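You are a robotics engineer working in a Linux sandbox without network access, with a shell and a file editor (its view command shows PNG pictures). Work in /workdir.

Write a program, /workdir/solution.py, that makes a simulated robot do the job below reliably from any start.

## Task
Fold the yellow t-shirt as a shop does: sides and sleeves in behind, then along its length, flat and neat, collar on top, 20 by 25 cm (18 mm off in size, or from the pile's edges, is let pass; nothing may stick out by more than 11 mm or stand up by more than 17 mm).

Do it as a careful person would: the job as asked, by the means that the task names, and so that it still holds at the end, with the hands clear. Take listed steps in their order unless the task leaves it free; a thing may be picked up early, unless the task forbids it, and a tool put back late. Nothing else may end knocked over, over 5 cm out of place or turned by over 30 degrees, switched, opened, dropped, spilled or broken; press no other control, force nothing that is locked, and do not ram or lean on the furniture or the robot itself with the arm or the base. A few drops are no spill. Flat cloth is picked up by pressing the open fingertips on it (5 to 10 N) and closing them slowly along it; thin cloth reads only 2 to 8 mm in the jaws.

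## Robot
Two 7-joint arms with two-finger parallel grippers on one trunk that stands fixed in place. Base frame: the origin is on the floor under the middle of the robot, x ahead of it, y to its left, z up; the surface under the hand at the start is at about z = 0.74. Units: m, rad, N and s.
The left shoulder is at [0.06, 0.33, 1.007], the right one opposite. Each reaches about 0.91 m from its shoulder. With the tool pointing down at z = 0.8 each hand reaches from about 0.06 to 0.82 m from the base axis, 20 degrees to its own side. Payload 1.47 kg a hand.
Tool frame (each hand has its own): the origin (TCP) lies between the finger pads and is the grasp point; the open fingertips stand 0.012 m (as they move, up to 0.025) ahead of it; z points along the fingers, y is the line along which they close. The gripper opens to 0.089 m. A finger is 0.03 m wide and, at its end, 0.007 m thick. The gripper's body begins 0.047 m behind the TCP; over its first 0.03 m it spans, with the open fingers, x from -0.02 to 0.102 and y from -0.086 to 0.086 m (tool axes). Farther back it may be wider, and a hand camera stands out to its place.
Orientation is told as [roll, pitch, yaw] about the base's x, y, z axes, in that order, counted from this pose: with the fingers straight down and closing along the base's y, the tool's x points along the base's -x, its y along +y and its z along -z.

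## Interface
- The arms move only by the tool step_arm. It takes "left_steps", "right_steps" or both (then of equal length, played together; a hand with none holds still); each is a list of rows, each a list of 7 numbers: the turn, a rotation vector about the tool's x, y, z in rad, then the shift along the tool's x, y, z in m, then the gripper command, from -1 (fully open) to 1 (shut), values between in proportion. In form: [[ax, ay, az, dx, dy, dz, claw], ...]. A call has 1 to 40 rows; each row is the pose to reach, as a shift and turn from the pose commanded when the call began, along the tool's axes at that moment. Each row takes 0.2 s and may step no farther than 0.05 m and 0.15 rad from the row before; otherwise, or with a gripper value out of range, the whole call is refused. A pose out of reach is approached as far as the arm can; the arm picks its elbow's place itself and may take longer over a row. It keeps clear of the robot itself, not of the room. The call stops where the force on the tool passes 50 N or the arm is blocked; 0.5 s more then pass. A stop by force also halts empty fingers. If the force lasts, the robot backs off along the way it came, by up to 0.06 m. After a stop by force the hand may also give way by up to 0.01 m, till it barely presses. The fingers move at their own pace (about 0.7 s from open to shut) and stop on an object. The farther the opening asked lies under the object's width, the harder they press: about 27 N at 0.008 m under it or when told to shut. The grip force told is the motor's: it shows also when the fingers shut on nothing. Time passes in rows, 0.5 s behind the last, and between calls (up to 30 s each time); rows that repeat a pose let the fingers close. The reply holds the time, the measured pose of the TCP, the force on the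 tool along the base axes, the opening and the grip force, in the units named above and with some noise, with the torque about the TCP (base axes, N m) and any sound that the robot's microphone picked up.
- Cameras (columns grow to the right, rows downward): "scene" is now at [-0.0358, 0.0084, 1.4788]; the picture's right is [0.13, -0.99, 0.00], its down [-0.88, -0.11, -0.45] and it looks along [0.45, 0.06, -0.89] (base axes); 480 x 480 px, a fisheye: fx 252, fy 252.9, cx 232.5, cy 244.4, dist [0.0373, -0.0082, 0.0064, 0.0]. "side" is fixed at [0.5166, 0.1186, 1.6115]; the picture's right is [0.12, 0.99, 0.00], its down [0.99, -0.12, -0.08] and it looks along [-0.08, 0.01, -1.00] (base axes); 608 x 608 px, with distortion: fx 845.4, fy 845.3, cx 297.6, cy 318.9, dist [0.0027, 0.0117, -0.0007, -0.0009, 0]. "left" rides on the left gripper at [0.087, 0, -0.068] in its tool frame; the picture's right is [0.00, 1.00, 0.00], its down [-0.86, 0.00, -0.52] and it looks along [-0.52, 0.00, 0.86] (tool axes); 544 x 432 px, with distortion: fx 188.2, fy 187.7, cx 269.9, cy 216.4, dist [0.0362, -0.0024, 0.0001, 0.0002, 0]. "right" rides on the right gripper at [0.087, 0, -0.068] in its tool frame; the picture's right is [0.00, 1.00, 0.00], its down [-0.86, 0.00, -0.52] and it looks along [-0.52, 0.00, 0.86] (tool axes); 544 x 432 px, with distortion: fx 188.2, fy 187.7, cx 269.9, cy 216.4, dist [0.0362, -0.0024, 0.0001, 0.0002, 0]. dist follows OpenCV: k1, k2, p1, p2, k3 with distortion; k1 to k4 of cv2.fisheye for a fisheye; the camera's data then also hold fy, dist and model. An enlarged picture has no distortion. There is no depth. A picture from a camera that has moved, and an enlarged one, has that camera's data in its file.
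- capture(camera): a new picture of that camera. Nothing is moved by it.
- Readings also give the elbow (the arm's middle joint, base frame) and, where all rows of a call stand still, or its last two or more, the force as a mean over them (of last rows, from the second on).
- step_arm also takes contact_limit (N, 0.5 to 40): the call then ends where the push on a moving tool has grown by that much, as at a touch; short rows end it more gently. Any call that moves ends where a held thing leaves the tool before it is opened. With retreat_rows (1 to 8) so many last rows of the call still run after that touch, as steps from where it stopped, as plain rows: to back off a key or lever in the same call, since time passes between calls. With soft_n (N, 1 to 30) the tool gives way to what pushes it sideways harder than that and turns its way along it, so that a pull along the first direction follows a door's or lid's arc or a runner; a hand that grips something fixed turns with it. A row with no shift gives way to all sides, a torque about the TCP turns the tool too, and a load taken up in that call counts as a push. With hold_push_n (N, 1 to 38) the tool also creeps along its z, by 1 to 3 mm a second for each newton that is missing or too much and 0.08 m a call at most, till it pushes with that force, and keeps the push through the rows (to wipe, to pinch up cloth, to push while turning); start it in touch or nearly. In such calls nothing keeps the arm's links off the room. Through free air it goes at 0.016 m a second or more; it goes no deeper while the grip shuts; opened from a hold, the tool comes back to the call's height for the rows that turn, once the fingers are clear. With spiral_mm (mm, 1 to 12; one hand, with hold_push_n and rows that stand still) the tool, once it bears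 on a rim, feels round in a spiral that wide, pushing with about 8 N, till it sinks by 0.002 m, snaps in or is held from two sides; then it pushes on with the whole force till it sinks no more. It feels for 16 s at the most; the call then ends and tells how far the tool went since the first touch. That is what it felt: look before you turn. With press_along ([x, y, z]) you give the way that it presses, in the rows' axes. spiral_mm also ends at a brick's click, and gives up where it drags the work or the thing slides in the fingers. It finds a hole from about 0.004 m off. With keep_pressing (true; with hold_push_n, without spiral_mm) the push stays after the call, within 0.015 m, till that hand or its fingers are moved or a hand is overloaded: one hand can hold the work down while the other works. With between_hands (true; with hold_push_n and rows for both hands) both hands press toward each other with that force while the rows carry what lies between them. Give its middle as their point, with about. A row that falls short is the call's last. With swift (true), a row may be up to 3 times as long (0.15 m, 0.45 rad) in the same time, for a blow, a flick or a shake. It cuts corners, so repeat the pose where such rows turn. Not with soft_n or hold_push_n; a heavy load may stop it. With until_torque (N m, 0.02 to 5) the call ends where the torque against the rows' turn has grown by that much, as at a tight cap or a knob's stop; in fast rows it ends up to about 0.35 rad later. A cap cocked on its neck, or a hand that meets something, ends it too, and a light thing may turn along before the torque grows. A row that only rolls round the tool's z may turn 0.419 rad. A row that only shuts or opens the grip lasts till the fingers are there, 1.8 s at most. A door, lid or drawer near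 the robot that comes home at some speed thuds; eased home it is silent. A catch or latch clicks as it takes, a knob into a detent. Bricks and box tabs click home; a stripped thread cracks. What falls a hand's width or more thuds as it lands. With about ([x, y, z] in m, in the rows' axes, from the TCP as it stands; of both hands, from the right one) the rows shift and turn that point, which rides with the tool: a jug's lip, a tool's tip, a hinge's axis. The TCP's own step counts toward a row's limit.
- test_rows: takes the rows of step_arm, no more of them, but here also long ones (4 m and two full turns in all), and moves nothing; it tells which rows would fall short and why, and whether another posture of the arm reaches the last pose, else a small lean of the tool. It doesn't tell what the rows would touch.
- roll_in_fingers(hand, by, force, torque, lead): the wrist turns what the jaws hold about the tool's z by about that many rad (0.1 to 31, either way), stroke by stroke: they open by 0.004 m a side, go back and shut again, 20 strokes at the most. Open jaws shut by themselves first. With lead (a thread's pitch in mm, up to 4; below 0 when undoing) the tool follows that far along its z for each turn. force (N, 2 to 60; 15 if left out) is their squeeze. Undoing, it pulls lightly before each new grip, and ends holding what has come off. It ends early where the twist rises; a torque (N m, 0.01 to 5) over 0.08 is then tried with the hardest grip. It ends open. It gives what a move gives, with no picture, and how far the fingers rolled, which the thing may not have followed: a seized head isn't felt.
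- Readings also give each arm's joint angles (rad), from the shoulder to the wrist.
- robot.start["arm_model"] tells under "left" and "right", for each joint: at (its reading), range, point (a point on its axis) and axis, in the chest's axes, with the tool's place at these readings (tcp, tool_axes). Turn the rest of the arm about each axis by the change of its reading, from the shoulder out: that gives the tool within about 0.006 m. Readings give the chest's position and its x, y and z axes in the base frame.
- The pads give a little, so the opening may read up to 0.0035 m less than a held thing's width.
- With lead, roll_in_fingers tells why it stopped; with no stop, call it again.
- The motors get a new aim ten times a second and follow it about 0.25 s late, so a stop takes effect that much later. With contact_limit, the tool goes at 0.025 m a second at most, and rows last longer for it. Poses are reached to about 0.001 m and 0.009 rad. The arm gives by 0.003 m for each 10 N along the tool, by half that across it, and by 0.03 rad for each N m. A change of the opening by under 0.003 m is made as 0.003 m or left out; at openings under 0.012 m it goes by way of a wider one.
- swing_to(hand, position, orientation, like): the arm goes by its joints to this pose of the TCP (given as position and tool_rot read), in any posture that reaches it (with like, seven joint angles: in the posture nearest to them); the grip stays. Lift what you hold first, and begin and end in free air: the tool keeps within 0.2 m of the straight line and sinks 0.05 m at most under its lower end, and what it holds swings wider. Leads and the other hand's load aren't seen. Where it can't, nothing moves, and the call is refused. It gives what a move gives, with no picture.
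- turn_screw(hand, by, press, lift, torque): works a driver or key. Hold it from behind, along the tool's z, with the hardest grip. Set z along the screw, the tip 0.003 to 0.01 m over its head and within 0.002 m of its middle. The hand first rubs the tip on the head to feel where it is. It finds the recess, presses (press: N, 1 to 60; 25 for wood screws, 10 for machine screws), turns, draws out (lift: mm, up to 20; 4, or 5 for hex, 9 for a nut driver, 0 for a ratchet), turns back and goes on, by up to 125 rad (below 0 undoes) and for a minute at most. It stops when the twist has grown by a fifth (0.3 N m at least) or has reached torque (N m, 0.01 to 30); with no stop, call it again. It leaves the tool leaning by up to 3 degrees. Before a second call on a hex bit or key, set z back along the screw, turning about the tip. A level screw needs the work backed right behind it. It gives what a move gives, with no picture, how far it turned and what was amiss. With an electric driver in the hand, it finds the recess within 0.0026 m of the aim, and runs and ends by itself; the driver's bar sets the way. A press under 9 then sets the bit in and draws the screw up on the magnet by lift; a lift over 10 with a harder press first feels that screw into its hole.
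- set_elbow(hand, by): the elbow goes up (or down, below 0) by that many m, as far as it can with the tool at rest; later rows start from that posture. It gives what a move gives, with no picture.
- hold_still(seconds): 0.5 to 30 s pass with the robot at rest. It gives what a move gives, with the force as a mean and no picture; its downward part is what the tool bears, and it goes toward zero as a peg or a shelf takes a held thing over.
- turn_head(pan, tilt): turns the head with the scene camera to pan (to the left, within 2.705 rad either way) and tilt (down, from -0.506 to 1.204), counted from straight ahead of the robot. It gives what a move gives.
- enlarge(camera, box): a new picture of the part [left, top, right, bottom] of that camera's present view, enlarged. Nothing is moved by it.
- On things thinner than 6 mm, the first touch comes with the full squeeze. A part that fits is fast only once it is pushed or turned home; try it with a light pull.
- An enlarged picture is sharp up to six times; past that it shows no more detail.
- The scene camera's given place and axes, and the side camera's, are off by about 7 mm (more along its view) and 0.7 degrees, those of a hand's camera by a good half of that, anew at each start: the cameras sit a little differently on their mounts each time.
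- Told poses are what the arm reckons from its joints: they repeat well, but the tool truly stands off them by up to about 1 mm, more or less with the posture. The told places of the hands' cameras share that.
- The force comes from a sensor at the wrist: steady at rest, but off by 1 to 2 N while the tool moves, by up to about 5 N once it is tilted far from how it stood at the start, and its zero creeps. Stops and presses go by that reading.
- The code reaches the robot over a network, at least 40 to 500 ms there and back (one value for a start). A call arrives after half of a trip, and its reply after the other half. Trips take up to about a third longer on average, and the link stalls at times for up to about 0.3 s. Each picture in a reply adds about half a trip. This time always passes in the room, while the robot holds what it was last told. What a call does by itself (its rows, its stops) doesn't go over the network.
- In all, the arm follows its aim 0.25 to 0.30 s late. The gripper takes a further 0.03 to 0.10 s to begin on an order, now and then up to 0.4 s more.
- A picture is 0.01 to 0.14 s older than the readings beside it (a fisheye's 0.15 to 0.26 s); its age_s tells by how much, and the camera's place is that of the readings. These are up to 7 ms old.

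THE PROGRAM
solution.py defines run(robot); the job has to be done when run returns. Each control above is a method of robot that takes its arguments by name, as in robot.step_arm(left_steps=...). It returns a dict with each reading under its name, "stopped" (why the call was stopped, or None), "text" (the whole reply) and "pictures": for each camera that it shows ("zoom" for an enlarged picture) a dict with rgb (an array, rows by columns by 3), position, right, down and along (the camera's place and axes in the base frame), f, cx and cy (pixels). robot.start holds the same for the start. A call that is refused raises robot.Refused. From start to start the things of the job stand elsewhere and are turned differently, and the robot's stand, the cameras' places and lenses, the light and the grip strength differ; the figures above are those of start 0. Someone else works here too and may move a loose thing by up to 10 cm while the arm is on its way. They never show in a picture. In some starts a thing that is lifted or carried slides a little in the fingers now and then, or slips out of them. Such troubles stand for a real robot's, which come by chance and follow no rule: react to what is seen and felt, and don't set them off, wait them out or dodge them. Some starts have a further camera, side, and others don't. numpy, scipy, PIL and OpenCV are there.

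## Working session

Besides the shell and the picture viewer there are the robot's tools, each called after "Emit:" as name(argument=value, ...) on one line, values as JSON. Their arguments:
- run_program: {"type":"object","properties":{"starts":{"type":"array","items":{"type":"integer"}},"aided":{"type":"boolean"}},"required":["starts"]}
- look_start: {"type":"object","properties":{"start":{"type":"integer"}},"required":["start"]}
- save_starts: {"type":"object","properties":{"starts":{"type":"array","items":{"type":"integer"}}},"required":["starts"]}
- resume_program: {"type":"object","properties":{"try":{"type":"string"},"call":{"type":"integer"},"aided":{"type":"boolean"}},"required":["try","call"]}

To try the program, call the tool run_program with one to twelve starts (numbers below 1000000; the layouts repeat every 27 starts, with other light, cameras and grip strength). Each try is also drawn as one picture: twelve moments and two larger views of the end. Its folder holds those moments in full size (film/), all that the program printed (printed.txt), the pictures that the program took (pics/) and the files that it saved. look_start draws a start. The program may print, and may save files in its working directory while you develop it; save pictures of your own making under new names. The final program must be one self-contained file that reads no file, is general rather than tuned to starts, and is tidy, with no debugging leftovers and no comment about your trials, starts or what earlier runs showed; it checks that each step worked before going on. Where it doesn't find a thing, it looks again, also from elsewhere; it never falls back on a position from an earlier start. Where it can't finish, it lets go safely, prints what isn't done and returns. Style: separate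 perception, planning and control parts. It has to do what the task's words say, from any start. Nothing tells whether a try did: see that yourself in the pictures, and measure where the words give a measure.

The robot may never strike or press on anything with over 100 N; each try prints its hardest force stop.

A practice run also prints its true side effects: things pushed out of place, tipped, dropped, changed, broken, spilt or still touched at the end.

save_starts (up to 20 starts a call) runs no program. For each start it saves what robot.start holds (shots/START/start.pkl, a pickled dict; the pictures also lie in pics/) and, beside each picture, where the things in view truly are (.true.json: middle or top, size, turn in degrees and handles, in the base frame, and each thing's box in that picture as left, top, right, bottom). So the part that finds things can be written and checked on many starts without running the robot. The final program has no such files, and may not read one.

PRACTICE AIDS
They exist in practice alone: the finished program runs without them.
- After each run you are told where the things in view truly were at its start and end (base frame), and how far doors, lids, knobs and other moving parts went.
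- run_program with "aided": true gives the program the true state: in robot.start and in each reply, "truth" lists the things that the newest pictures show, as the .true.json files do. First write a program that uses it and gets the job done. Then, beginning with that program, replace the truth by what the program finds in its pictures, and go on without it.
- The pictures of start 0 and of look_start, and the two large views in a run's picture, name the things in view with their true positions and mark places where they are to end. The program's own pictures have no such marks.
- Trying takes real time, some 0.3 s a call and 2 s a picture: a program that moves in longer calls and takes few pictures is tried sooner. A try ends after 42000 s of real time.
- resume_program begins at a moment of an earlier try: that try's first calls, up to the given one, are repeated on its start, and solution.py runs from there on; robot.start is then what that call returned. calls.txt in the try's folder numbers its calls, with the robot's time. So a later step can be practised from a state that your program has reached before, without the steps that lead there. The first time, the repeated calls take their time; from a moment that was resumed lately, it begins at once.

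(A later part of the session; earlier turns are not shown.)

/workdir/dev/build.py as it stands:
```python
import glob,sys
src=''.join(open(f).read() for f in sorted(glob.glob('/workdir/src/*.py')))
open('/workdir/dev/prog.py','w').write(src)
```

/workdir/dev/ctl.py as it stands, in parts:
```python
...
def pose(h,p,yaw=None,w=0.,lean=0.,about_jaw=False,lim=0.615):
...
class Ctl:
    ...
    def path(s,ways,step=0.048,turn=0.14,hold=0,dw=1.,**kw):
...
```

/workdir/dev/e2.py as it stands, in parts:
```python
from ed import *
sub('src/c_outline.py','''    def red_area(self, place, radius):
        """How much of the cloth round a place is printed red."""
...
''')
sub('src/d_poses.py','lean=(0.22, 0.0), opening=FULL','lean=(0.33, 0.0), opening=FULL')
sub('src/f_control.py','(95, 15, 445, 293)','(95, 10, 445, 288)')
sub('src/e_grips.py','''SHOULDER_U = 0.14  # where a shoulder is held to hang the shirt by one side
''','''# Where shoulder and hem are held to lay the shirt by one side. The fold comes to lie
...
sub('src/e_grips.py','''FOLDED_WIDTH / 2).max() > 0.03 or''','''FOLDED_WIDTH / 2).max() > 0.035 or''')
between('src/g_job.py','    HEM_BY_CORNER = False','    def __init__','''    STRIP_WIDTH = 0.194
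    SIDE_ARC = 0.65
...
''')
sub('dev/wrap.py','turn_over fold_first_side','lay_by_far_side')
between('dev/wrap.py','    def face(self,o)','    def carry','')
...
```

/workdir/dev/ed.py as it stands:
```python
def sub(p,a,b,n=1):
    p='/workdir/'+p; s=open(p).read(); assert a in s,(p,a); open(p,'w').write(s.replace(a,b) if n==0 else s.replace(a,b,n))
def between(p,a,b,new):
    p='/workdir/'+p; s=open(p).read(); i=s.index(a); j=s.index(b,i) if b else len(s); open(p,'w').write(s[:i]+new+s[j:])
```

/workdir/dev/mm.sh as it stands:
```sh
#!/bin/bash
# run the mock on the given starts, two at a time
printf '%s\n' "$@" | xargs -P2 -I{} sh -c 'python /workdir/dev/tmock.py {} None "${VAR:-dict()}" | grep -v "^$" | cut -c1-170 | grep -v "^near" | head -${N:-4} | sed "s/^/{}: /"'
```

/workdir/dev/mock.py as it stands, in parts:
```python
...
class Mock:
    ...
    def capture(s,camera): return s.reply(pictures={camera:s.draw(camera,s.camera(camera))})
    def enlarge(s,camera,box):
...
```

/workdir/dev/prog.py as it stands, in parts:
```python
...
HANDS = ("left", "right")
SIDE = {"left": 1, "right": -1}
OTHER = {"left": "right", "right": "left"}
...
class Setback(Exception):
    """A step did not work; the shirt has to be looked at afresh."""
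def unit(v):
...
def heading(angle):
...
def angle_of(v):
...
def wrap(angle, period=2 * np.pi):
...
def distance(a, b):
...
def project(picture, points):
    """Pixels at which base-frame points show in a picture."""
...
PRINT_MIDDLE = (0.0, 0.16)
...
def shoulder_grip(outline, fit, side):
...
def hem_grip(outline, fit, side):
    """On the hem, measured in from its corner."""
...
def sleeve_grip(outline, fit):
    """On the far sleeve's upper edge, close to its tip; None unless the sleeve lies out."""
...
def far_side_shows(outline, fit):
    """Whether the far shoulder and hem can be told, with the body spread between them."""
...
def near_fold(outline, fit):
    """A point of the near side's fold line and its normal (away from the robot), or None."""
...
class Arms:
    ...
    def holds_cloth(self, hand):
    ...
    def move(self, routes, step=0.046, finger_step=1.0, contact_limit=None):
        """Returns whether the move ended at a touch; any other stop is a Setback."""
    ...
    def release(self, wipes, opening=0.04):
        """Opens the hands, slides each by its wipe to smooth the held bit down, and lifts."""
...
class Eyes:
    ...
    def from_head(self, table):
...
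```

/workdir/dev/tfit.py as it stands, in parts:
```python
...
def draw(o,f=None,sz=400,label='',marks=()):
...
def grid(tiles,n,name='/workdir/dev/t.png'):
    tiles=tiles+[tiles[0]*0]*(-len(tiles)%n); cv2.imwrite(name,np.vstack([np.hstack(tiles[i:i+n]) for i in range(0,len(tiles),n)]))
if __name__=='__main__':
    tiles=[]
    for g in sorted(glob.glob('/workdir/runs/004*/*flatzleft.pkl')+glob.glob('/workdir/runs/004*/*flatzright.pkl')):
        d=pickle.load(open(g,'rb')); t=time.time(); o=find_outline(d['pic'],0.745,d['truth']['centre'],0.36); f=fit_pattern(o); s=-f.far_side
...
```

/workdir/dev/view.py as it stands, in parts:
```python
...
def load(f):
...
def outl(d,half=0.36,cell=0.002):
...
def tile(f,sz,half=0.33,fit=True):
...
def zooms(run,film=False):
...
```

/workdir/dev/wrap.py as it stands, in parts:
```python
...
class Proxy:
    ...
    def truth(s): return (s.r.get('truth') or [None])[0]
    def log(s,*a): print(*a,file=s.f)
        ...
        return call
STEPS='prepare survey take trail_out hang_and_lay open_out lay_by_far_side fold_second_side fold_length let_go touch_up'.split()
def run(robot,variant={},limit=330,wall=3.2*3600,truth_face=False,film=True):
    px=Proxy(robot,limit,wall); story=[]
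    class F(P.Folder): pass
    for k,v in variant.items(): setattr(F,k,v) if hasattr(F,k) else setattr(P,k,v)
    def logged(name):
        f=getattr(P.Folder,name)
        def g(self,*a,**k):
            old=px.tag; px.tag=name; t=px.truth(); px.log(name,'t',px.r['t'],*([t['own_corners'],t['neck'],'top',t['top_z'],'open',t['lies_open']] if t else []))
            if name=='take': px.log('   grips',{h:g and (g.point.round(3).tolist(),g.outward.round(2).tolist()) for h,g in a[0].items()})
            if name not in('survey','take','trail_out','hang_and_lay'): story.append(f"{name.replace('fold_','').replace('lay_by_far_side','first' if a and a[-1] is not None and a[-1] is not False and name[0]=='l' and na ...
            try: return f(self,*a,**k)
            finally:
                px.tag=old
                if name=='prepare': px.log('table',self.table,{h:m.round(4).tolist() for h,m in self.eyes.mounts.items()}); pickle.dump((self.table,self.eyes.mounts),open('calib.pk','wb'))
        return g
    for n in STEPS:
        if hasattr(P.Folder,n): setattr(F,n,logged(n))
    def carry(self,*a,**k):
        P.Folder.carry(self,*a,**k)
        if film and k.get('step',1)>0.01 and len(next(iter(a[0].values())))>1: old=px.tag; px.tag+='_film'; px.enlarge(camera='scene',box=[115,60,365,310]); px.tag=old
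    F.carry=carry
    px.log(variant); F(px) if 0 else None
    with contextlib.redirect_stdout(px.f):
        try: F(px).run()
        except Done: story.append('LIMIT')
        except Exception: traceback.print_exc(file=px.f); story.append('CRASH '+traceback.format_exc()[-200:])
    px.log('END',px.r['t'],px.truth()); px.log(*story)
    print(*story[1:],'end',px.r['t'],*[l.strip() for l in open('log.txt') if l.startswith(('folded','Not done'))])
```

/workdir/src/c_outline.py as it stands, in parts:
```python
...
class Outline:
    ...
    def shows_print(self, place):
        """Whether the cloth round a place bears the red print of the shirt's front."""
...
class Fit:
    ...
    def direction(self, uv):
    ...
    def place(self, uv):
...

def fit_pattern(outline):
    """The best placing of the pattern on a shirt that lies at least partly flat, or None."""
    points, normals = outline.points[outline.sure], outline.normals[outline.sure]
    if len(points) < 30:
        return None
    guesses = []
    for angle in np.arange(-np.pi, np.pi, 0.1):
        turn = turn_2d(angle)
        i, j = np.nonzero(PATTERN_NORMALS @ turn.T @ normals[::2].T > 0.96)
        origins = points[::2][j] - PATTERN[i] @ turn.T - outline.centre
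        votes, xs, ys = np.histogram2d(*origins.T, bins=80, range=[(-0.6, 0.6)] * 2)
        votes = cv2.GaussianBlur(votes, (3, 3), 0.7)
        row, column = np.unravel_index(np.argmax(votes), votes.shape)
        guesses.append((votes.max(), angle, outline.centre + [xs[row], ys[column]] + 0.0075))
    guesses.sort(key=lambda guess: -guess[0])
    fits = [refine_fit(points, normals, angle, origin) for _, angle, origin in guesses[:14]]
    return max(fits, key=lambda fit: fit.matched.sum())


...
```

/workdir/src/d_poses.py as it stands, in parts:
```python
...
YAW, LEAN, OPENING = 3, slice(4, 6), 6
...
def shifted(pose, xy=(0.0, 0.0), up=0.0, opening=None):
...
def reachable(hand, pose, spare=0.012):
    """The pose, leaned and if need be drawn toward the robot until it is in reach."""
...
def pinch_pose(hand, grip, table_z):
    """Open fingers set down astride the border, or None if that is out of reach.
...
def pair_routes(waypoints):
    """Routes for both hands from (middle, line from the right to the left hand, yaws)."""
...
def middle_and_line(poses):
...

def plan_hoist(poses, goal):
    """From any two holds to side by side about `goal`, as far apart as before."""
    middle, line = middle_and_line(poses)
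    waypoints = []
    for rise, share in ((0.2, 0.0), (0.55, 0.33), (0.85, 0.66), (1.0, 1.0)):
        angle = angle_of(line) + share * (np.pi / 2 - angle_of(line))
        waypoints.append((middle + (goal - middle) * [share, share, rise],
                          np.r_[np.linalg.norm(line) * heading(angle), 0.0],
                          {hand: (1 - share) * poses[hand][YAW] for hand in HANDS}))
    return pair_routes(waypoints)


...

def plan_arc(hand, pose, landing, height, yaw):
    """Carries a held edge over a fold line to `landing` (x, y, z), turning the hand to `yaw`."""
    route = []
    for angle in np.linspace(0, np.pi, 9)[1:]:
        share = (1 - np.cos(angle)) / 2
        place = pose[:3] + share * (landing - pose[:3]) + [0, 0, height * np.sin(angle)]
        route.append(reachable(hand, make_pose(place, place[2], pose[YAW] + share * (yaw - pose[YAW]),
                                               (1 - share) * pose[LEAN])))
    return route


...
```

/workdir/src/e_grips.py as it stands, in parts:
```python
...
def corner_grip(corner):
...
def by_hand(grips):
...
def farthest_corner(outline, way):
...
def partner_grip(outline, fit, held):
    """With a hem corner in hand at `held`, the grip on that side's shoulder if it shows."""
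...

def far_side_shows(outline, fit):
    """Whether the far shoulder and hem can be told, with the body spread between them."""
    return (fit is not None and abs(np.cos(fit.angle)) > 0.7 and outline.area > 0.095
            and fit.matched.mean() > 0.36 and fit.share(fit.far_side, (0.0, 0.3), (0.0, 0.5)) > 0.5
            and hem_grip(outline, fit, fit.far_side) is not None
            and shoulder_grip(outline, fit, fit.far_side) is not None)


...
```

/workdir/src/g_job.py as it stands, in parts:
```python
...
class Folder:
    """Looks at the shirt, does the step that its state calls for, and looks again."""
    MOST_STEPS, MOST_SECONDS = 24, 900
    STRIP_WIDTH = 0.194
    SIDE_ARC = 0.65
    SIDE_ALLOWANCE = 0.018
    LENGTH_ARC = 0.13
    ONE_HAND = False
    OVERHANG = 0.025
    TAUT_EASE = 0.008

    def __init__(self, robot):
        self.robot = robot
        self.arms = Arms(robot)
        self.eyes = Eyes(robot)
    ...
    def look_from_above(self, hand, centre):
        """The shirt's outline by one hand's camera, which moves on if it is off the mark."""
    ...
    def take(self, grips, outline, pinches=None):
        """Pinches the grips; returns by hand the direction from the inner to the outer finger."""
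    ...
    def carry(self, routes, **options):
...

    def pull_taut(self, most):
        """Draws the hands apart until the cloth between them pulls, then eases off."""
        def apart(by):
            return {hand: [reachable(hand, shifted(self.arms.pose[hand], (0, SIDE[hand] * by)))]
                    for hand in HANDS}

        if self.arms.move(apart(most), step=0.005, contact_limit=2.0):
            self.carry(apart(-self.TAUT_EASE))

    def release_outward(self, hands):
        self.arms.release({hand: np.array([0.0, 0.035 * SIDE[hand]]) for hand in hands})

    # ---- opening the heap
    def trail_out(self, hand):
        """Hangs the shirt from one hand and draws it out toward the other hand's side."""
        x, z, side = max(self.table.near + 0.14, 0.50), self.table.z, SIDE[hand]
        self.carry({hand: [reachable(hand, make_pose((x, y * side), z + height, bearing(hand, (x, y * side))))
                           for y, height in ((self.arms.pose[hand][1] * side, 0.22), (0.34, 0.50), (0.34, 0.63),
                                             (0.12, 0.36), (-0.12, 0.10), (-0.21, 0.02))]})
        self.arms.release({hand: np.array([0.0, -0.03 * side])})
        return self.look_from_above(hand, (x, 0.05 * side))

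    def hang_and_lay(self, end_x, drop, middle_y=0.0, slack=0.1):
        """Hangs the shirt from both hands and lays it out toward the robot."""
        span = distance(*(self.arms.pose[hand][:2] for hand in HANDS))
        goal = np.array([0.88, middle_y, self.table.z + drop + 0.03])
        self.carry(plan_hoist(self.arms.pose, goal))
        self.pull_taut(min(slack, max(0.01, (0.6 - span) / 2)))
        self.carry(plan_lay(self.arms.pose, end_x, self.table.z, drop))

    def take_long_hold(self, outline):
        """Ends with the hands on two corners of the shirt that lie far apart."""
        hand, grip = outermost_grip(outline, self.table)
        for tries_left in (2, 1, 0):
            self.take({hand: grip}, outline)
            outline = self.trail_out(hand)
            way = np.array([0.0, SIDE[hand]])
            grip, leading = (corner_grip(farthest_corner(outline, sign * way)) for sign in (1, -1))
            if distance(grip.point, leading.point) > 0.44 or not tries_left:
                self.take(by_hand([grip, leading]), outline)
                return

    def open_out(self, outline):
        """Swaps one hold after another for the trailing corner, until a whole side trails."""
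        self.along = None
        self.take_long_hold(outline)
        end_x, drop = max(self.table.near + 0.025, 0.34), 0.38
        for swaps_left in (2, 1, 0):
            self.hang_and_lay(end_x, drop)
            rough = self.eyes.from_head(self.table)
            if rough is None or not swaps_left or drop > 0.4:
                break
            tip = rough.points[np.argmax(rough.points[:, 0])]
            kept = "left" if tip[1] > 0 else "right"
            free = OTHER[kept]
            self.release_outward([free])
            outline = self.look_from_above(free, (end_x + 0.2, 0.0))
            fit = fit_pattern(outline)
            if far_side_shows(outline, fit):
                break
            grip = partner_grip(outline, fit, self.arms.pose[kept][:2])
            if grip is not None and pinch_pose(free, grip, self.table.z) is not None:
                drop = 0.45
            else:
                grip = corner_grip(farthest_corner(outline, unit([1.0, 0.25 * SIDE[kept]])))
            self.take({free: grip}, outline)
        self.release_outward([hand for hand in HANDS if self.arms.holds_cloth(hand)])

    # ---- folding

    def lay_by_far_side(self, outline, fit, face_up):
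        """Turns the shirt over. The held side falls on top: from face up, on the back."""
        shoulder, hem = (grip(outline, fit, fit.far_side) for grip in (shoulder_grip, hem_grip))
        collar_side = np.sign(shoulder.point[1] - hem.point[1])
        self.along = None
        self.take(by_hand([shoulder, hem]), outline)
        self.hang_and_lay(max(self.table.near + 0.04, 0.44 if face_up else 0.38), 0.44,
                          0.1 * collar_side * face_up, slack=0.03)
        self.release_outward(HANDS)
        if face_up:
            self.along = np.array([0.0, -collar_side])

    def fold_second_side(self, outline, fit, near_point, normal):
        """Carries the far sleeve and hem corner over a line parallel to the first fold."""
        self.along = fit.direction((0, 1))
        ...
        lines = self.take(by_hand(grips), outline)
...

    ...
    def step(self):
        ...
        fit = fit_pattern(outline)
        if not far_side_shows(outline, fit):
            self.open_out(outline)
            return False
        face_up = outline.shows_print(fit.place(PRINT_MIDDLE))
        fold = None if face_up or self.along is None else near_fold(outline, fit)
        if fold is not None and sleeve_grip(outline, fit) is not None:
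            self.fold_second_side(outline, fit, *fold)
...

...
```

```bash
cd /workdir/dev; python - <<'EOF'
from ed import *
sub('src/g_job.py','(0.34, 0.50), (0.34, 0.63),\n                                             (0.12, 0.36), (-0.12, 0.10), (-0.21, 0.02))','(0.38, 0.50), (0.41, 0.63),\n                                             (0.15, 0.33), (-0.10, 0.09), (-0.21, 0.02))')
EOF
python build.py; N=6 ./mm.sh 0 3 10 12 20 21
```

```text
3: open_out@42 flip@95 first@123 second_side@149 length@170 end 203.4 folded to 0.203 by 0.233 m, stick-out 0.005
3: 172 right err 0.000 jump 0.55 q [-1.  -0.1  1.8  2.2 -0.2  0.6  1. ] at [0.45 0.01 0.9 ]
3: 183 arms gap 0.020 [array([ 0.62, -0.11,  0.81]), array([ 0.46, -0.1 ,  0.8 ])]
3: 183 arms gap 0.017 [array([ 0.62, -0.11,  0.78]), array([ 0.46, -0.11,  0.78])]
3: 184 arms gap 0.017 [array([ 0.62, -0.12,  0.78]), array([ 0.46, -0.12,  0.78])]
3: 185 arms gap 0.017 [array([ 0.62, -0.13,  0.79]), array([ 0.46, -0.13,  0.78])]
0: open_out@41 first@164 flip@191 first@218 flip@247 first@274 flip@301 first@328 LIMIT end 331.0
0: 237 left err 0.000 jump 0.55 q [ 1.8  0.1 -1.8  2.6  0.2  0.6 -0.1] at [0.44 0.31 0.79]
10: open_out@41 flip@136 first@163 second_side@190 length@211 end 240.2 folded to 0.195 by 0.221 m, stick-out 0.014
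10: 223 arms gap 0.018 [array([ 0.6 , -0.11,  0.81]), array([ 0.45, -0.1 ,  0.8 ])]
10: 223 arms gap 0.016 [array([ 0.6 , -0.12,  0.78]), array([ 0.45, -0.11,  0.78])]
10: 225 arms gap 0.016 [array([ 0.6 , -0.13,  0.78]), array([ 0.45, -0.12,  0.78])]
10: 225 arms gap 0.016 [array([ 0.6 , -0.13,  0.79]), array([ 0.45, -0.12,  0.78])]
10: 225 arms gap 0.016 [array([ 0.6 , -0.14,  0.78]), array([ 0.45, -0.13,  0.78])]
12: open_out@42 first@113 second_side@139 length@160 end 192.8 folded to 0.206 by 0.232 m, stick-out 0.009
12: 172 arms gap 0.020 [array([0.49, 0.08, 0.85]), array([0.65, 0.08, 0.85])]
12: 172 arms gap 0.015 [array([0.49, 0.1 , 0.83]), array([0.65, 0.1 , 0.83])]
12: 173 arms gap 0.012 [array([0.49, 0.11, 0.8 ]), array([0.65, 0.11, 0.81])]
12: 173 arms gap 0.010 [array([0.49, 0.11, 0.78]), array([0.64, 0.12, 0.78])]
12: 174 arms gap 0.011 [array([0.49, 0.12, 0.78]), array([0.64, 0.13, 0.78])]
20: open_out@42 first@119 flip@147 first@174 second_side@200 length@221 end 250.4 folded to 0.197 by 0.240 m, stick-out 0.016
20: 233 arms gap 0.019 [array([ 0.61, -0.12,  0.81]), array([ 0.45, -0.11,  0.8 ])]
20: 233 arms gap 0.018 [array([ 0.61, -0.12,  0.78]), array([ 0.45, -0.12,  0.78])]
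20: 235 arms gap 0.017 [array([ 0.61, -0.13,  0.78]), array([ 0.45, -0.13,  0.78])]
20: 235 arms gap 0.017 [array([ 0.61, -0.14,  0.79]), array([ 0.45, -0.14,  0.78])]
20: 235 arms gap 0.017 [array([ 0.61, -0.15,  0.78]), array([ 0.45, -0.15,  0.78])]
21: open_out@42 flip@161 first@189 second_side@215 length@236 end 265.4 folded to 0.207 by 0.248 m, stick-out 0.024
21: 248 arms gap 0.019 [array([0.46, 0.11, 0.8 ]), array([0.62, 0.11, 0.81])]
21: 248 arms gap 0.017 [array([0.46, 0.12, 0.78]), array([0.62, 0.12, 0.78])]
21: 250 arms gap 0.017 [array([0.46, 0.13, 0.78]), array([0.62, 0.13, 0.78])]
21: 250 arms gap 0.017 [array([0.46, 0.14, 0.78]), array([0.62, 0.14, 0.79])]
21: 250 arms gap 0.016 [array([0.46, 0.14, 0.78]), array([0.62, 0.15, 0.78])]
```

```bash
cd /workdir/dev; cat > dec.py <<'EOF'
from view import *
import tfit
def tile2(f,sz):
    d=load(f); o=outl(d); ft=fit_pattern(o); t=d['truth']; lab=f.split('start')[-1][:-9].replace('_survey','')
    gs=[]
    if far_side_shows(o,ft):
        up=o.shows_print(ft.place(PRINT_MIDDLE)); nf=near_fold(o,ft); sg=sleeve_grip(o,ft)
        lab+=f" up{int(up)} fold{int(nf is not None)} slv{int(sg is not None)}"
        gs=[shoulder_grip(o,ft,ft.far_side),hem_grip(o,ft,ft.far_side),sg]
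    else: lab+=' no side'
    return draw(o,ft,sz,lab,[g.point for g in gs if g]+[g.held for g in gs if g])
if __name__=='__main__':
    fs=[]
    for a in sys.argv[3:]:
        run,ns=a.split(':'); run=run if '/' in run else '/workdir/runs/'+run
        fs+=[f for f in zooms(run) if re.match(ns,os.path.basename(f))]
    grid([tile2(f,int(sys.argv[1])) for f in fs],int(sys.argv[2]))
EOF
python dec.py 380 5 '005_start7:(098|113|145)' '005_start4:(085|117|149)' '005_start6:(101|117)' '005_start8:(066|096|115)' '005_start10:(085|133)' '/tmp/m_start0:1[0-9]._survey' 005_start3:116
```

```text
(no output)
```

View /workdir/dev/t.png

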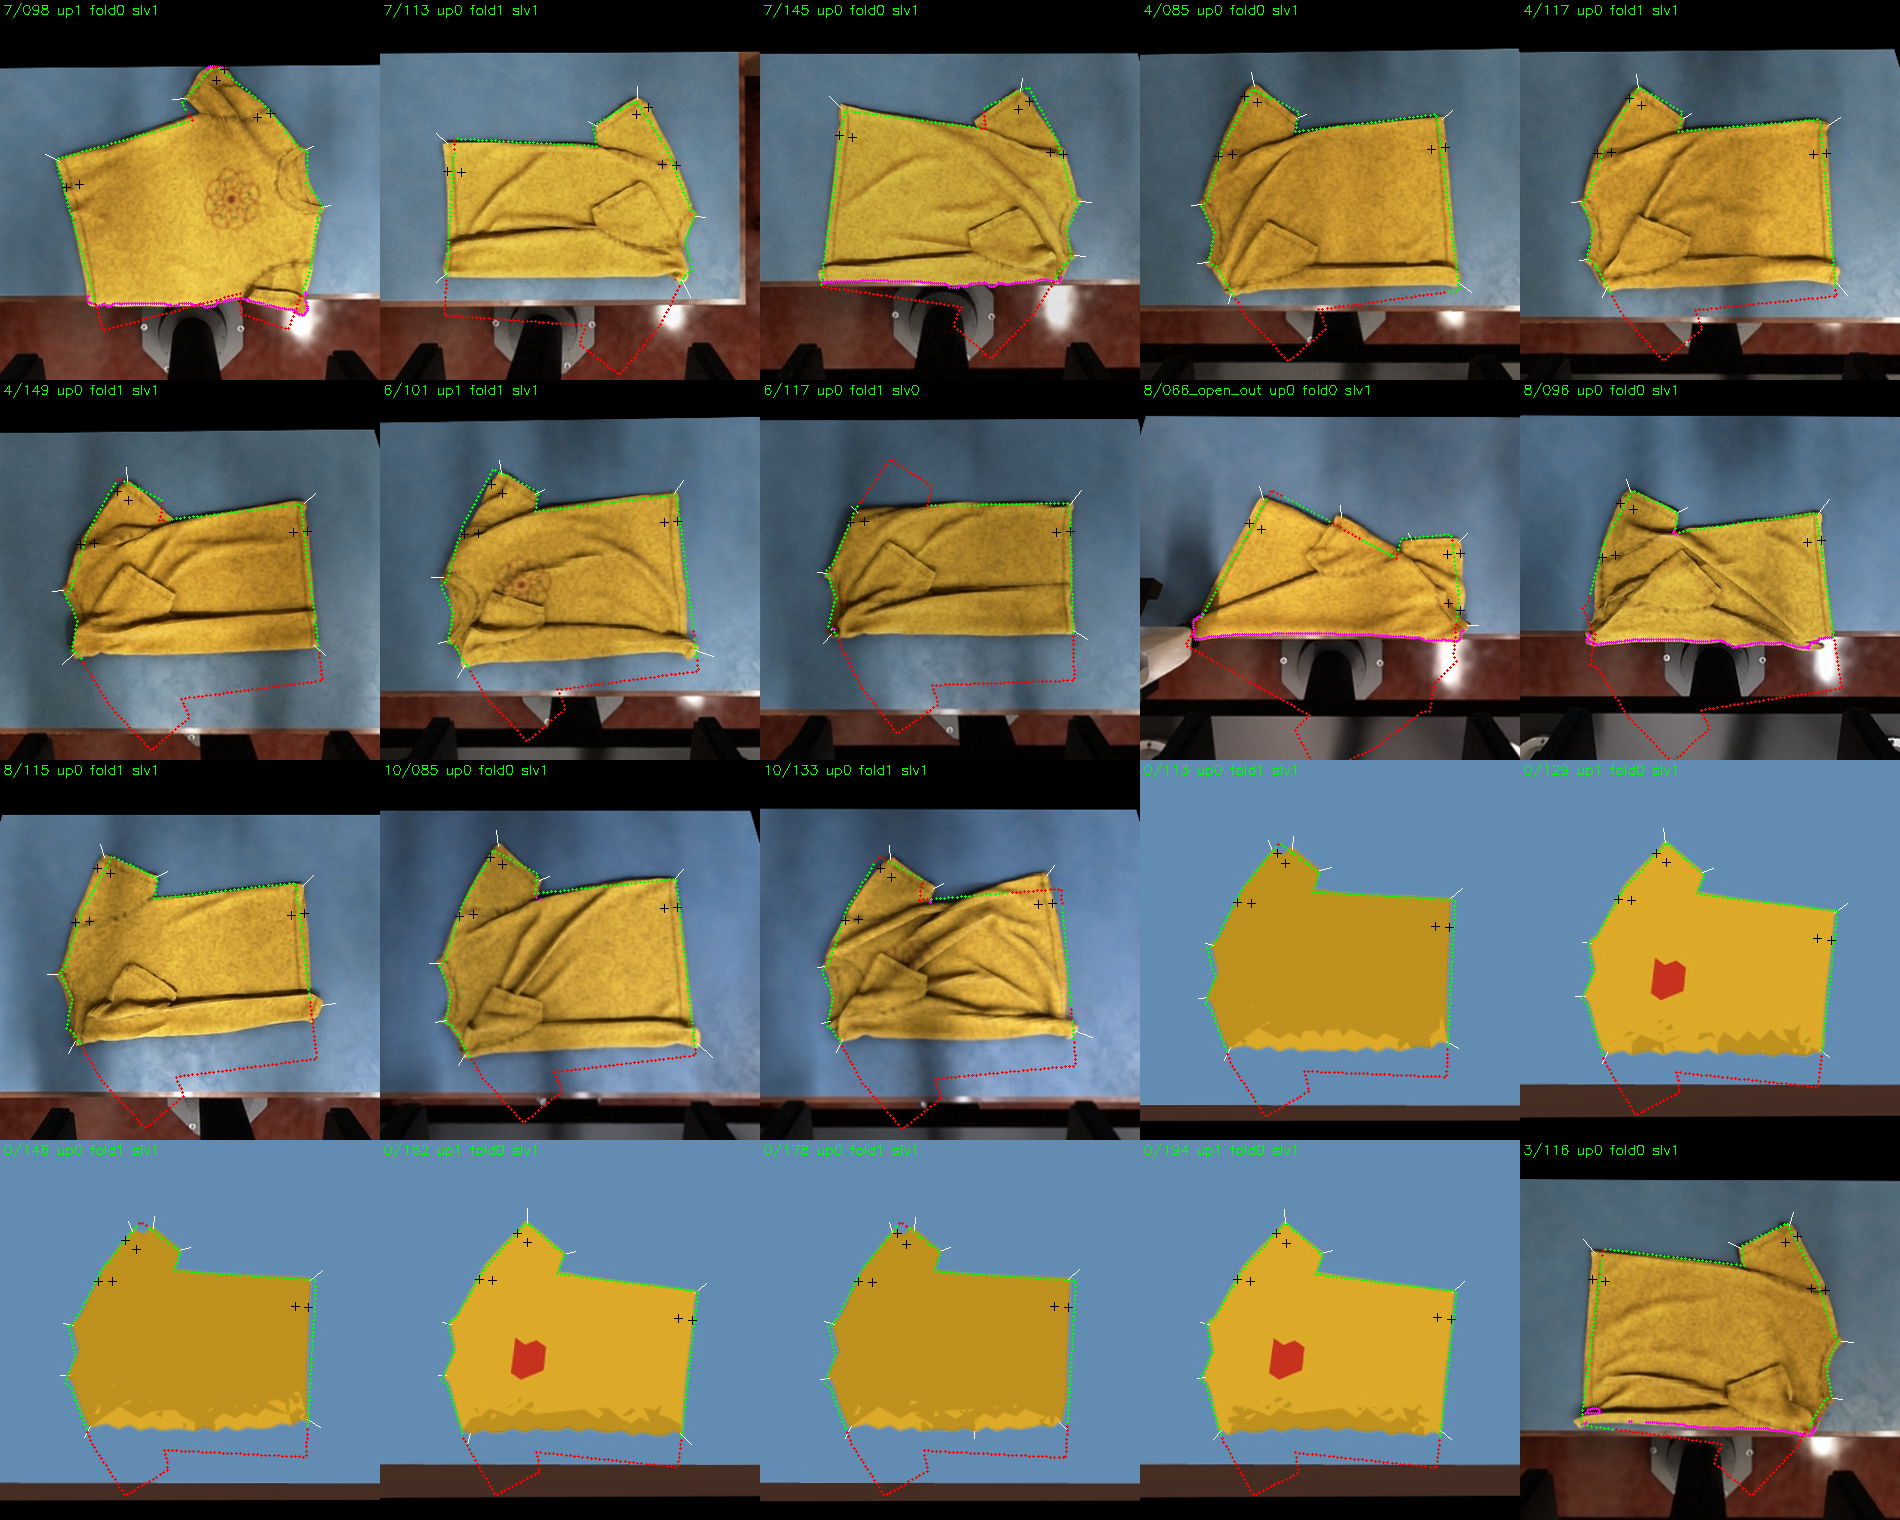

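```bash
cd /workdir/dev; cat > e3.py <<'EOF'
from ed import *
between('src/d_poses.py','def plan_hoist','def plan_arc','''def plan_hoist(poses, goal, swing, untwist):
    """From any two holds to side by side about `goal`, their line `swing` off the y axis.

    The hands turn with their line, or else `untwist` to close along it."""
    middle, line = middle_and_line(poses)
    turn = np.pi / 2 + swing - angle_of(line)
    yaws = {hand: swing if untwist else poses[hand][YAW] + turn for hand in HANDS}
    return pair_routes([
        (middle + (goal - middle) * [share, share, rise],
         np.r_[np.linalg.norm(line) * heading(angle_of(line) + share * turn), 0.0],
         {hand: (1 - share) * poses[hand][YAW] + share * yaws[hand] for hand in HANDS})
        for rise, share in ((0.2, 0.0), (0.55, 0.33), (0.85, 0.66), (1.0, 1.0))])


def plan_lay(poses, end, table_z):
    """Down and over to `end`, so that the hanging cloth is drawn out on the table."""
    middle, line = middle_and_line(poses)
    drop = middle[2] - table_z - 0.03
    profile = ((0.22, 0.86 * drop), (0.55, 0.44 * drop), (0.85, 0.06), (1.0, 0.018))
    return pair_routes([(np.r_[middle[:2] + share * (end - middle[:2]), table_z + height],
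                         line * [1, 1, 0], {hand: poses[hand][YAW] for hand in HANDS})
                        for share, height in profile])


''')
sub('src/e_grips.py','def far_side_shows','''def shoulders_show(outline, fit):
    return fit is not None and fit.matched.mean() > 0.33 and all(
        fit.share(side, (0.03, 0.17), (0.0, 0.07)) > 0.7 and shoulder_grip(outline, fit, side)
        for side in (-1, 1))


def far_side_shows''')
between('src/g_job.py','    def pull_taut','    def release_outward','''    def pull_taut(self, most):
        """Draws the hands apart until the cloth between them pulls, then eases off."""
        line = unit(middle_and_line(self.arms.pose)[1][:2])

        def apart(by):
            return {hand: [reachable(hand, shifted(self.arms.pose[hand], SIDE[hand] * by * line))]
                    for hand in HANDS}

        if self.arms.move(apart(most), step=0.005, contact_limit=2.0):
            self.carry(apart(-self.TAUT_EASE))

''')
between('src/g_job.py','    def hang_and_lay','    def take_long_hold','''    def hang_and_lay(self, end, height, slack, swing=0.0, untwist=True):
        """Hangs the shirt from both hands and lays it out toward the robot, till they are at `end`."""
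        start = end + min(0.5, (0.88 - end[0])) * heading(swing)
        self.carry(plan_hoist(self.arms.pose, np.r_[start, self.table.z + height], swing, untwist))
        self.pull_taut(slack)
        self.carry(plan_lay(self.arms.pose, np.asarray(end), self.table.z))

''')
between('src/g_job.py','    def open_out','    def fold_second_side','''    def open_out(self, outline):
        """Swaps one hold after another for the trailing corner, until shoulders or a side trail."""
        self.along = None
        self.take_long_hold(outline)
        end, height = (max(self.table.near + 0.025, 0.34), 0.0), 0.41
        for swaps_left in (2, 1, 0):
            span = distance(*(self.arms.pose[hand][:2] for hand in HANDS))
            self.hang_and_lay(end, height, np.clip((0.6 - span) / 2, 0.01, 0.1))
            rough = self.eyes.from_head(self.table)
            if rough is None or not swaps_left or height > 0.45:
                break
            tip = rough.points[np.argmax(rough.points[:, 0])]
            kept = "left" if tip[1] > 0 else "right"
            free = OTHER[kept]
            self.release_outward([free])
            outline = self.look_from_above(free, (end[0] + 0.2, 0.0))
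            fit = fit_pattern(outline)
            if shoulders_show(outline, fit) if self.BY_SHOULDERS else far_side_shows(outline, fit):
                break
            grip = partner_grip(outline, fit, self.arms.pose[kept][:2])
            if grip is not None and pinch_pose(free, grip, self.table.z) is not None:
                height = 0.48
            else:
                grip = corner_grip(farthest_corner(outline, unit([1.0, 0.25 * SIDE[kept]])))
            self.take({free: grip}, outline)
        self.release_outward([hand for hand in HANDS if self.arms.holds_cloth(hand)])

    def lay_by_shoulders(self, outline, fit):
        """Hung by its shoulders the shirt smooths itself; then one hand moves on to the hem."""
        self.along = None
        self.take(by_hand([shoulder_grip(outline, fit, side) for side in (-1, 1)]), outline)
        turn = np.pi / 2 - angle_of(middle_and_line(self.arms.pose)[1])
        kept = "left" if self.arms.pose["left"][YAW] + turn > 0 else "right"
        free, swing = OTHER[kept], -0.7 * SIDE[kept]
        end = np.array([0.37, 0.18 * SIDE[kept]])
        self.hang_and_lay(end, 0.47, 0.02, swing, untwist=False)
        self.arms.release({free: -0.02 * heading(swing)})
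        outline = self.look_from_above(free, end + 0.2 * heading(swing))
        fit = fit_pattern(outline)
        if fit is None or fit.direction((0, 1)) @ heading(swing) < 0.8:
            raise Setback("the shirt did not spread out")
        self.take({free: hem_grip(outline, fit, fit.far_side)}, outline)
        self.lay_by_side(outline.shows_print(fit.place(PRINT_MIDDLE)), kept)

    # ---- folding

    def lay_by_side(self, face_up, collar_hand):
        """Turns the shirt over. The held side falls on top: from face up, on the back."""
        side = SIDE[collar_hand]
        end_x = max(self.table.near + 0.04, 0.44 if face_up else 0.38)
        self.hang_and_lay((end_x, 0.1 * side * face_up), 0.47, 0.03)
        self.release_outward(HANDS)
        if face_up:
            self.along = np.array([0.0, -side])

    def lay_by_far_side(self, outline, fit, face_up):
        shoulder, hem = (grip(outline, fit, fit.far_side) for grip in (shoulder_grip, hem_grip))
        self.along = None
        self.take(by_hand([shoulder, hem]), outline)
        self.lay_by_side(face_up, "left" if shoulder.point[1] > hem.point[1] else "right")

''')
sub('src/g_job.py','''        if not far_side_shows(outline, fit):
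            self.open_out(outline)
''','''        if not far_side_shows(outline, fit):
            if self.BY_SHOULDERS and shoulders_show(outline, fit):
                self.lay_by_shoulders(outline, fit)
            else:
                self.open_out(outline)
''')
sub('src/g_job.py','    SIDE_ARC = 0.65\n','    SIDE_ARC = 0.65\n    BY_SHOULDERS = True\n')
sub('dev/wrap.py','lay_by_far_side fold_second','lay_by_side lay_by_shoulders fold_second')
between('dev/wrap.py',"story.append(f\"{name.replace('fold_','')",'\n            try: return',"""story.append(('first' if a[0] else 'flip') if name=='lay_by_side' else name.replace('fold_','').replace('lay_by_','')); story[-1]+=f"@{px.r['t']:.0f}"*('@' not in story[-1])""")
EOF
python e3.py; python build.py; N=5 ./mm.sh 0 3 10 12 20 21 5 7
```

```text
3: open_out@42 flip@103 first@130 second_side@149 length@170 end 202.8 folded to 0.200 by 0.258 m, stick-out 0.023
3: 182 arms gap 0.018 [array([ 0.6 , -0.09,  0.85]), array([ 0.44, -0.07,  0.85])]
3: 182 arms gap 0.014 [array([ 0.59, -0.11,  0.83]), array([ 0.44, -0.09,  0.83])]
3: 183 arms gap 0.011 [array([ 0.59, -0.12,  0.81]), array([ 0.44, -0.1 ,  0.8 ])]
3: 183 arms gap 0.008 [array([ 0.59, -0.13,  0.78]), array([ 0.44, -0.11,  0.78])]
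0: open_out@41 first@171 second_side@190 length@211 end 243.4 folded to 0.191 by 0.255 m, stick-out 0.034
0: 223 arms gap 0.017 [array([ 0.58, -0.11,  0.83]), array([ 0.43, -0.08,  0.83])]
0: 223 arms gap 0.014 [array([ 0.58, -0.11,  0.81]), array([ 0.43, -0.09,  0.8 ])]
0: 223 arms gap 0.012 [array([ 0.58, -0.12,  0.78]), array([ 0.43, -0.1 ,  0.78])]
0: 225 arms gap 0.012 [array([ 0.58, -0.13,  0.78]), array([ 0.43, -0.11,  0.78])]
10: Setback: the shirt did not spread out
10: open_out@41 shoulders@117 let_go@140 open_out@159 shoulders@215 first@245 second_side@264 length@288 end 317.6 folded to 0.207 by 0.221 m, stick-out 0.009
10: 300 arms gap 0.018 [array([0.43, 0.09, 0.8 ]), array([0.59, 0.11, 0.81])]
10: 300 arms gap 0.016 [array([0.43, 0.1 , 0.78]), array([0.59, 0.11, 0.78])]
10: 302 arms gap 0.016 [array([0.43, 0.1 , 0.78]), array([0.59, 0.12, 0.78])]
12: open_out@42 shoulders@95 first@126 flip@153 first@182 flip@208 first@234 flip@263 first@289 flip@315 LIMIT end 330.4
20: open_out@42 first@126 flip@153 first@180 second_side@199 length@220 end 250.0 folded to 0.203 by 0.223 m, stick-out 0.011
20: 233 arms gap 0.018 [array([ 0.59, -0.1 ,  0.83]), array([ 0.43, -0.09,  0.83])]
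20: 233 arms gap 0.015 [array([ 0.59, -0.11,  0.81]), array([ 0.43, -0.09,  0.8 ])]
20: 233 arms gap 0.012 [array([ 0.59, -0.12,  0.78]), array([ 0.43, -0.1 ,  0.78])]
20: 234 arms gap 0.012 [array([ 0.59, -0.13,  0.78]), array([ 0.43, -0.11,  0.78])]
21: open_out@42 flip@167 first@193 second_side@213 length@234 end 266.4 folded to 0.204 by 0.233 m, stick-out 0.024
21: 215 right err 0.000 jump 0.18 q [ 2.9 -1.  -2.2  1.2 -0.7  1.3 -0.2] at [ 0.67 -0.11  0.82]
21: 217 right err 0.000 jump 0.01 q [ 2.9 -1.1 -2.3  1.3 -0.8  1.1 -0.2] at [ 0.67 -0.11  0.74]
21: 219 right err 0.000 jump 0.02 q [ 2.9 -1.1 -2.3  1.3 -0.8  1.1 -0.2] at [ 0.67 -0.11  0.74]
21: 219 right err 0.000 jump 0.02 q [ 2.9 -1.1 -2.3  1.4 -0.8  1.1 -0.1] at [ 0.66 -0.1   0.74]
5: Setback: the shirt did not spread out
5: open_out@42 shoulders@97 let_go@121 open_out@139 shoulders@194 first@223 flip@250 first@280 flip@306 LIMIT end 330.4
5: 307 left err 0.000 jump 0.11 q [ 2.8 -0.7 -2.2  1.3 -0.6  1.3  0.8] at [0.67 0.15 0.93]
5: 307 left err 0.000 jump 0.14 q [ 2.9 -0.8 -2.2  1.2 -0.6  1.4  0.7] at [0.69 0.15 0.96]
5: 307 left err 0.000 jump 0.17 q [ 2.9 -0.8 -2.2  1.  -0.6  1.5  0.7] at [0.71 0.15 1.  ]
7: open_out@41 flip@131 first@158 flip@184 first@211 second_side@230 length@251 end 280.4 folded to 0.213 by 0.243 m, stick-out 0.011
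7: 263 arms gap 0.018 [array([0.44, 0.07, 0.85]), array([0.6 , 0.09, 0.85])]
7: 263 arms gap 0.013 [array([0.44, 0.09, 0.83]), array([0.6 , 0.11, 0.83])]
7: 263 arms gap 0.010 [array([0.44, 0.1 , 0.8 ]), array([0.59, 0.12, 0.81])]
7: 263 arms gap 0.007 [array([0.44, 0.11, 0.78]), array([0.59, 0.13, 0.78])]
```

```bash
cd /workdir/dev; python view.py 300 6 /tmp/m 12,5,10 'shoulders|open_out|survey' 0.36 >/dev/null; python - <<'EOF'
from view import *
T=[]
for k in (12,5,10):
    T+=[tile(f,300,0.36) for f in zooms(f'/tmp/m_start{k}')[1:7]]
grid(T,6)
EOF
```

```text
(no output)
```

View /workdir/dev/t.png

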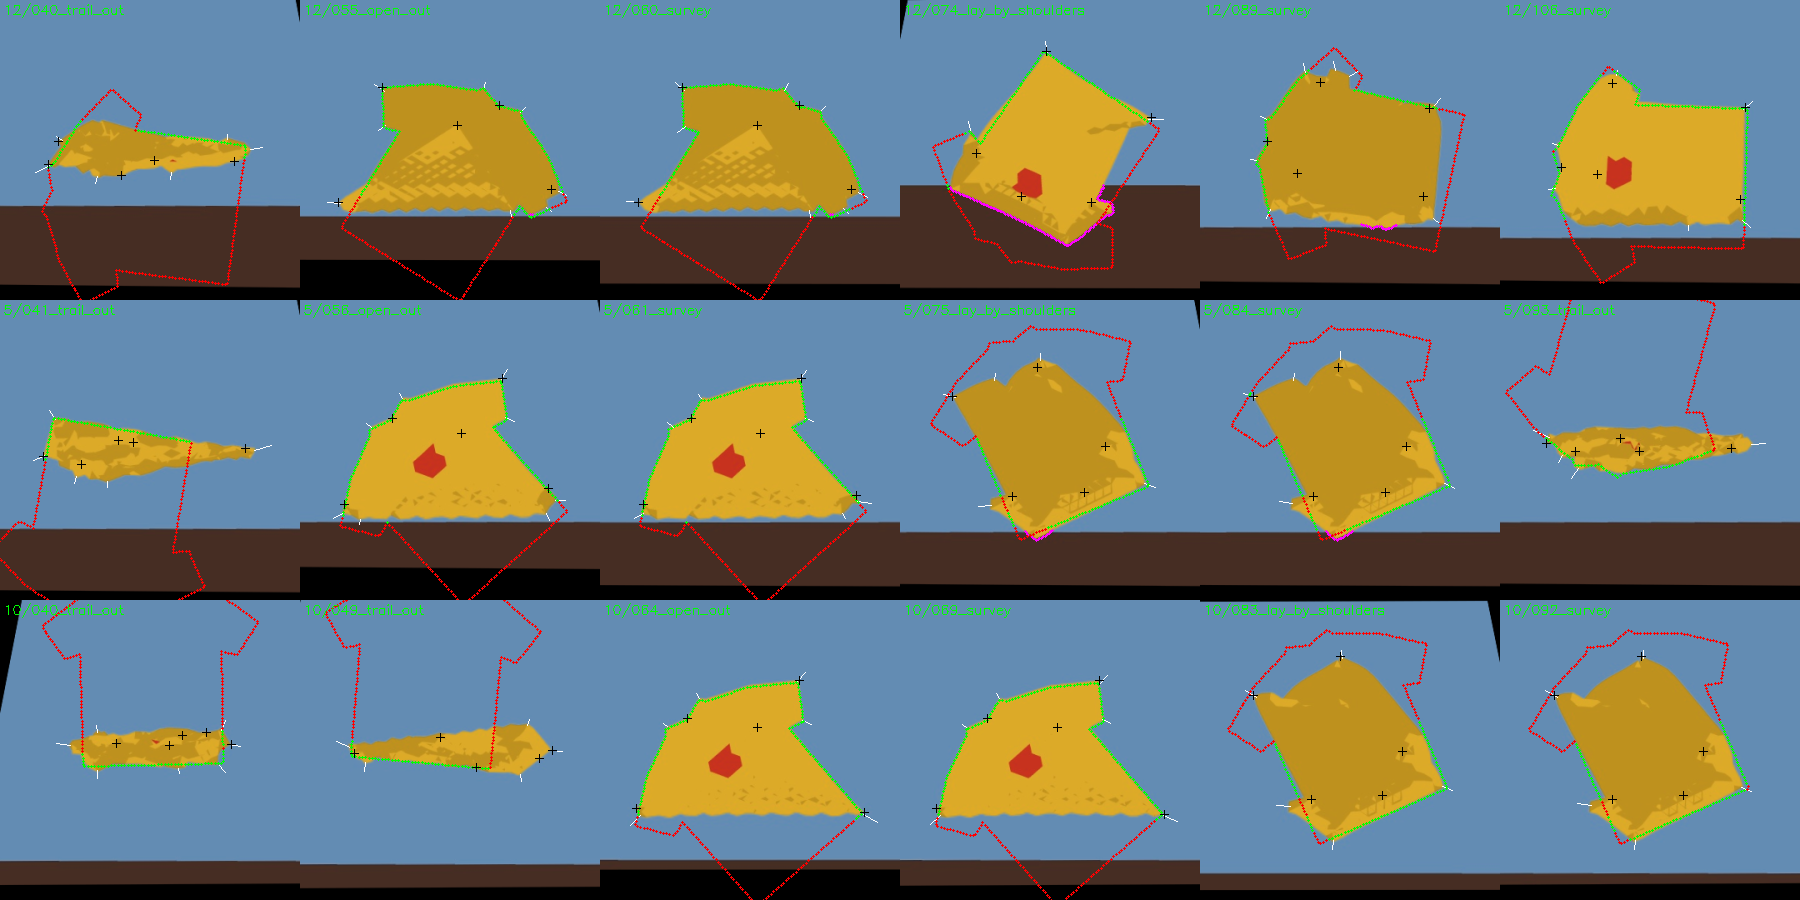

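```bash
cd /workdir/dev; cat > e4.py <<'EOF'
from ed import *
sub('src/c_outline.py','''def fit_pattern(outline):
    """The best placing of the pattern on a shirt that lies at least partly flat, or None."""''','''def fit_pattern(outline, along=None):
    """The best placing of the pattern on a shirt that lies at least partly flat, or None.

    `along` is the rough direction from collar to hem, where that is known."""''')
sub('src/c_outline.py','''    for angle in np.arange(-np.pi, np.pi, 0.1):''','''    middle, spread = (0.0, np.pi) if along is None else (angle_of(along) - np.pi / 2, 0.45)
    for angle in middle + np.arange(-spread, spread, 0.1):''')
sub('src/g_job.py','''        fit = fit_pattern(outline)
        if fit is None or fit.direction((0, 1)) @ heading(swing) < 0.8:''','''        fit = fit_pattern(outline, heading(swing))
        if fit is None or fit.share(fit.far_side, (0.0, 0.2), (0.3, 0.5)) < 0.4:''')
sub('dev/wrap.py',"    px.log('END'","""    try:
        px.limit=px.wall=1e9; px.tag='end_film'; t=px.truth(); p=px.capture(camera='scene')['pictures']['scene']
        u,v=P.project(p,t['centre']); px.enlarge(camera='scene',box=[int(u-55),int(v-55),int(u+55),int(v+55)])
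    except Exception: pass
    px.log('END'""")
EOF
python e4.py; python build.py; N=2 ./mm.sh 10 5 1 2; cat > ../solution.py <<'EOF'
import sys,os
sys.path.insert(0,'/workdir/dev')
import wrap
def run(robot):
    k=int(os.getcwd().split('start')[-1])
    wrap.run(robot,dict(BY_SHOULDERS=k%3!=2,ONE_HAND=k%2==1,LENGTH_ARC=(0.11,0.17)[k//2%2],SIDE_ARC=(0.55,0.8)[k//4%2]),limit=265)
EOF
```

```text
10: Setback: the shirt did not spread out
10: open_out@41 shoulders@117 let_go@140 open_out@159 shoulders@215 first@245 second_side@264 length@288 end 318.4 folded to 0.207 by 0.221 m, stick-out 0.009
5: Setback: the shirt did not spread out
5: open_out@42 shoulders@97 let_go@121 open_out@139 shoulders@194 first@223 flip@250 first@280 flip@306 LIMIT end 331.2
1: open_out@41 first@146 second_side@166 length@187 end 220.6 folded to 0.196 by 0.244 m, stick-out 0.027
1: 199 right err 0.000 jump 0.07 q [-1.3  0.1  1.9  2.6  0.   0.1  0.6] at [ 0.44 -0.03  0.85]
2: Setback: the shirt did not spread out
2: open_out@42 shoulders@97 let_go@121 open_out@140 first@203 second_side@222 length@243 end 277.4 folded to 0.205 by 0.243 m, stick-out 0.007
```

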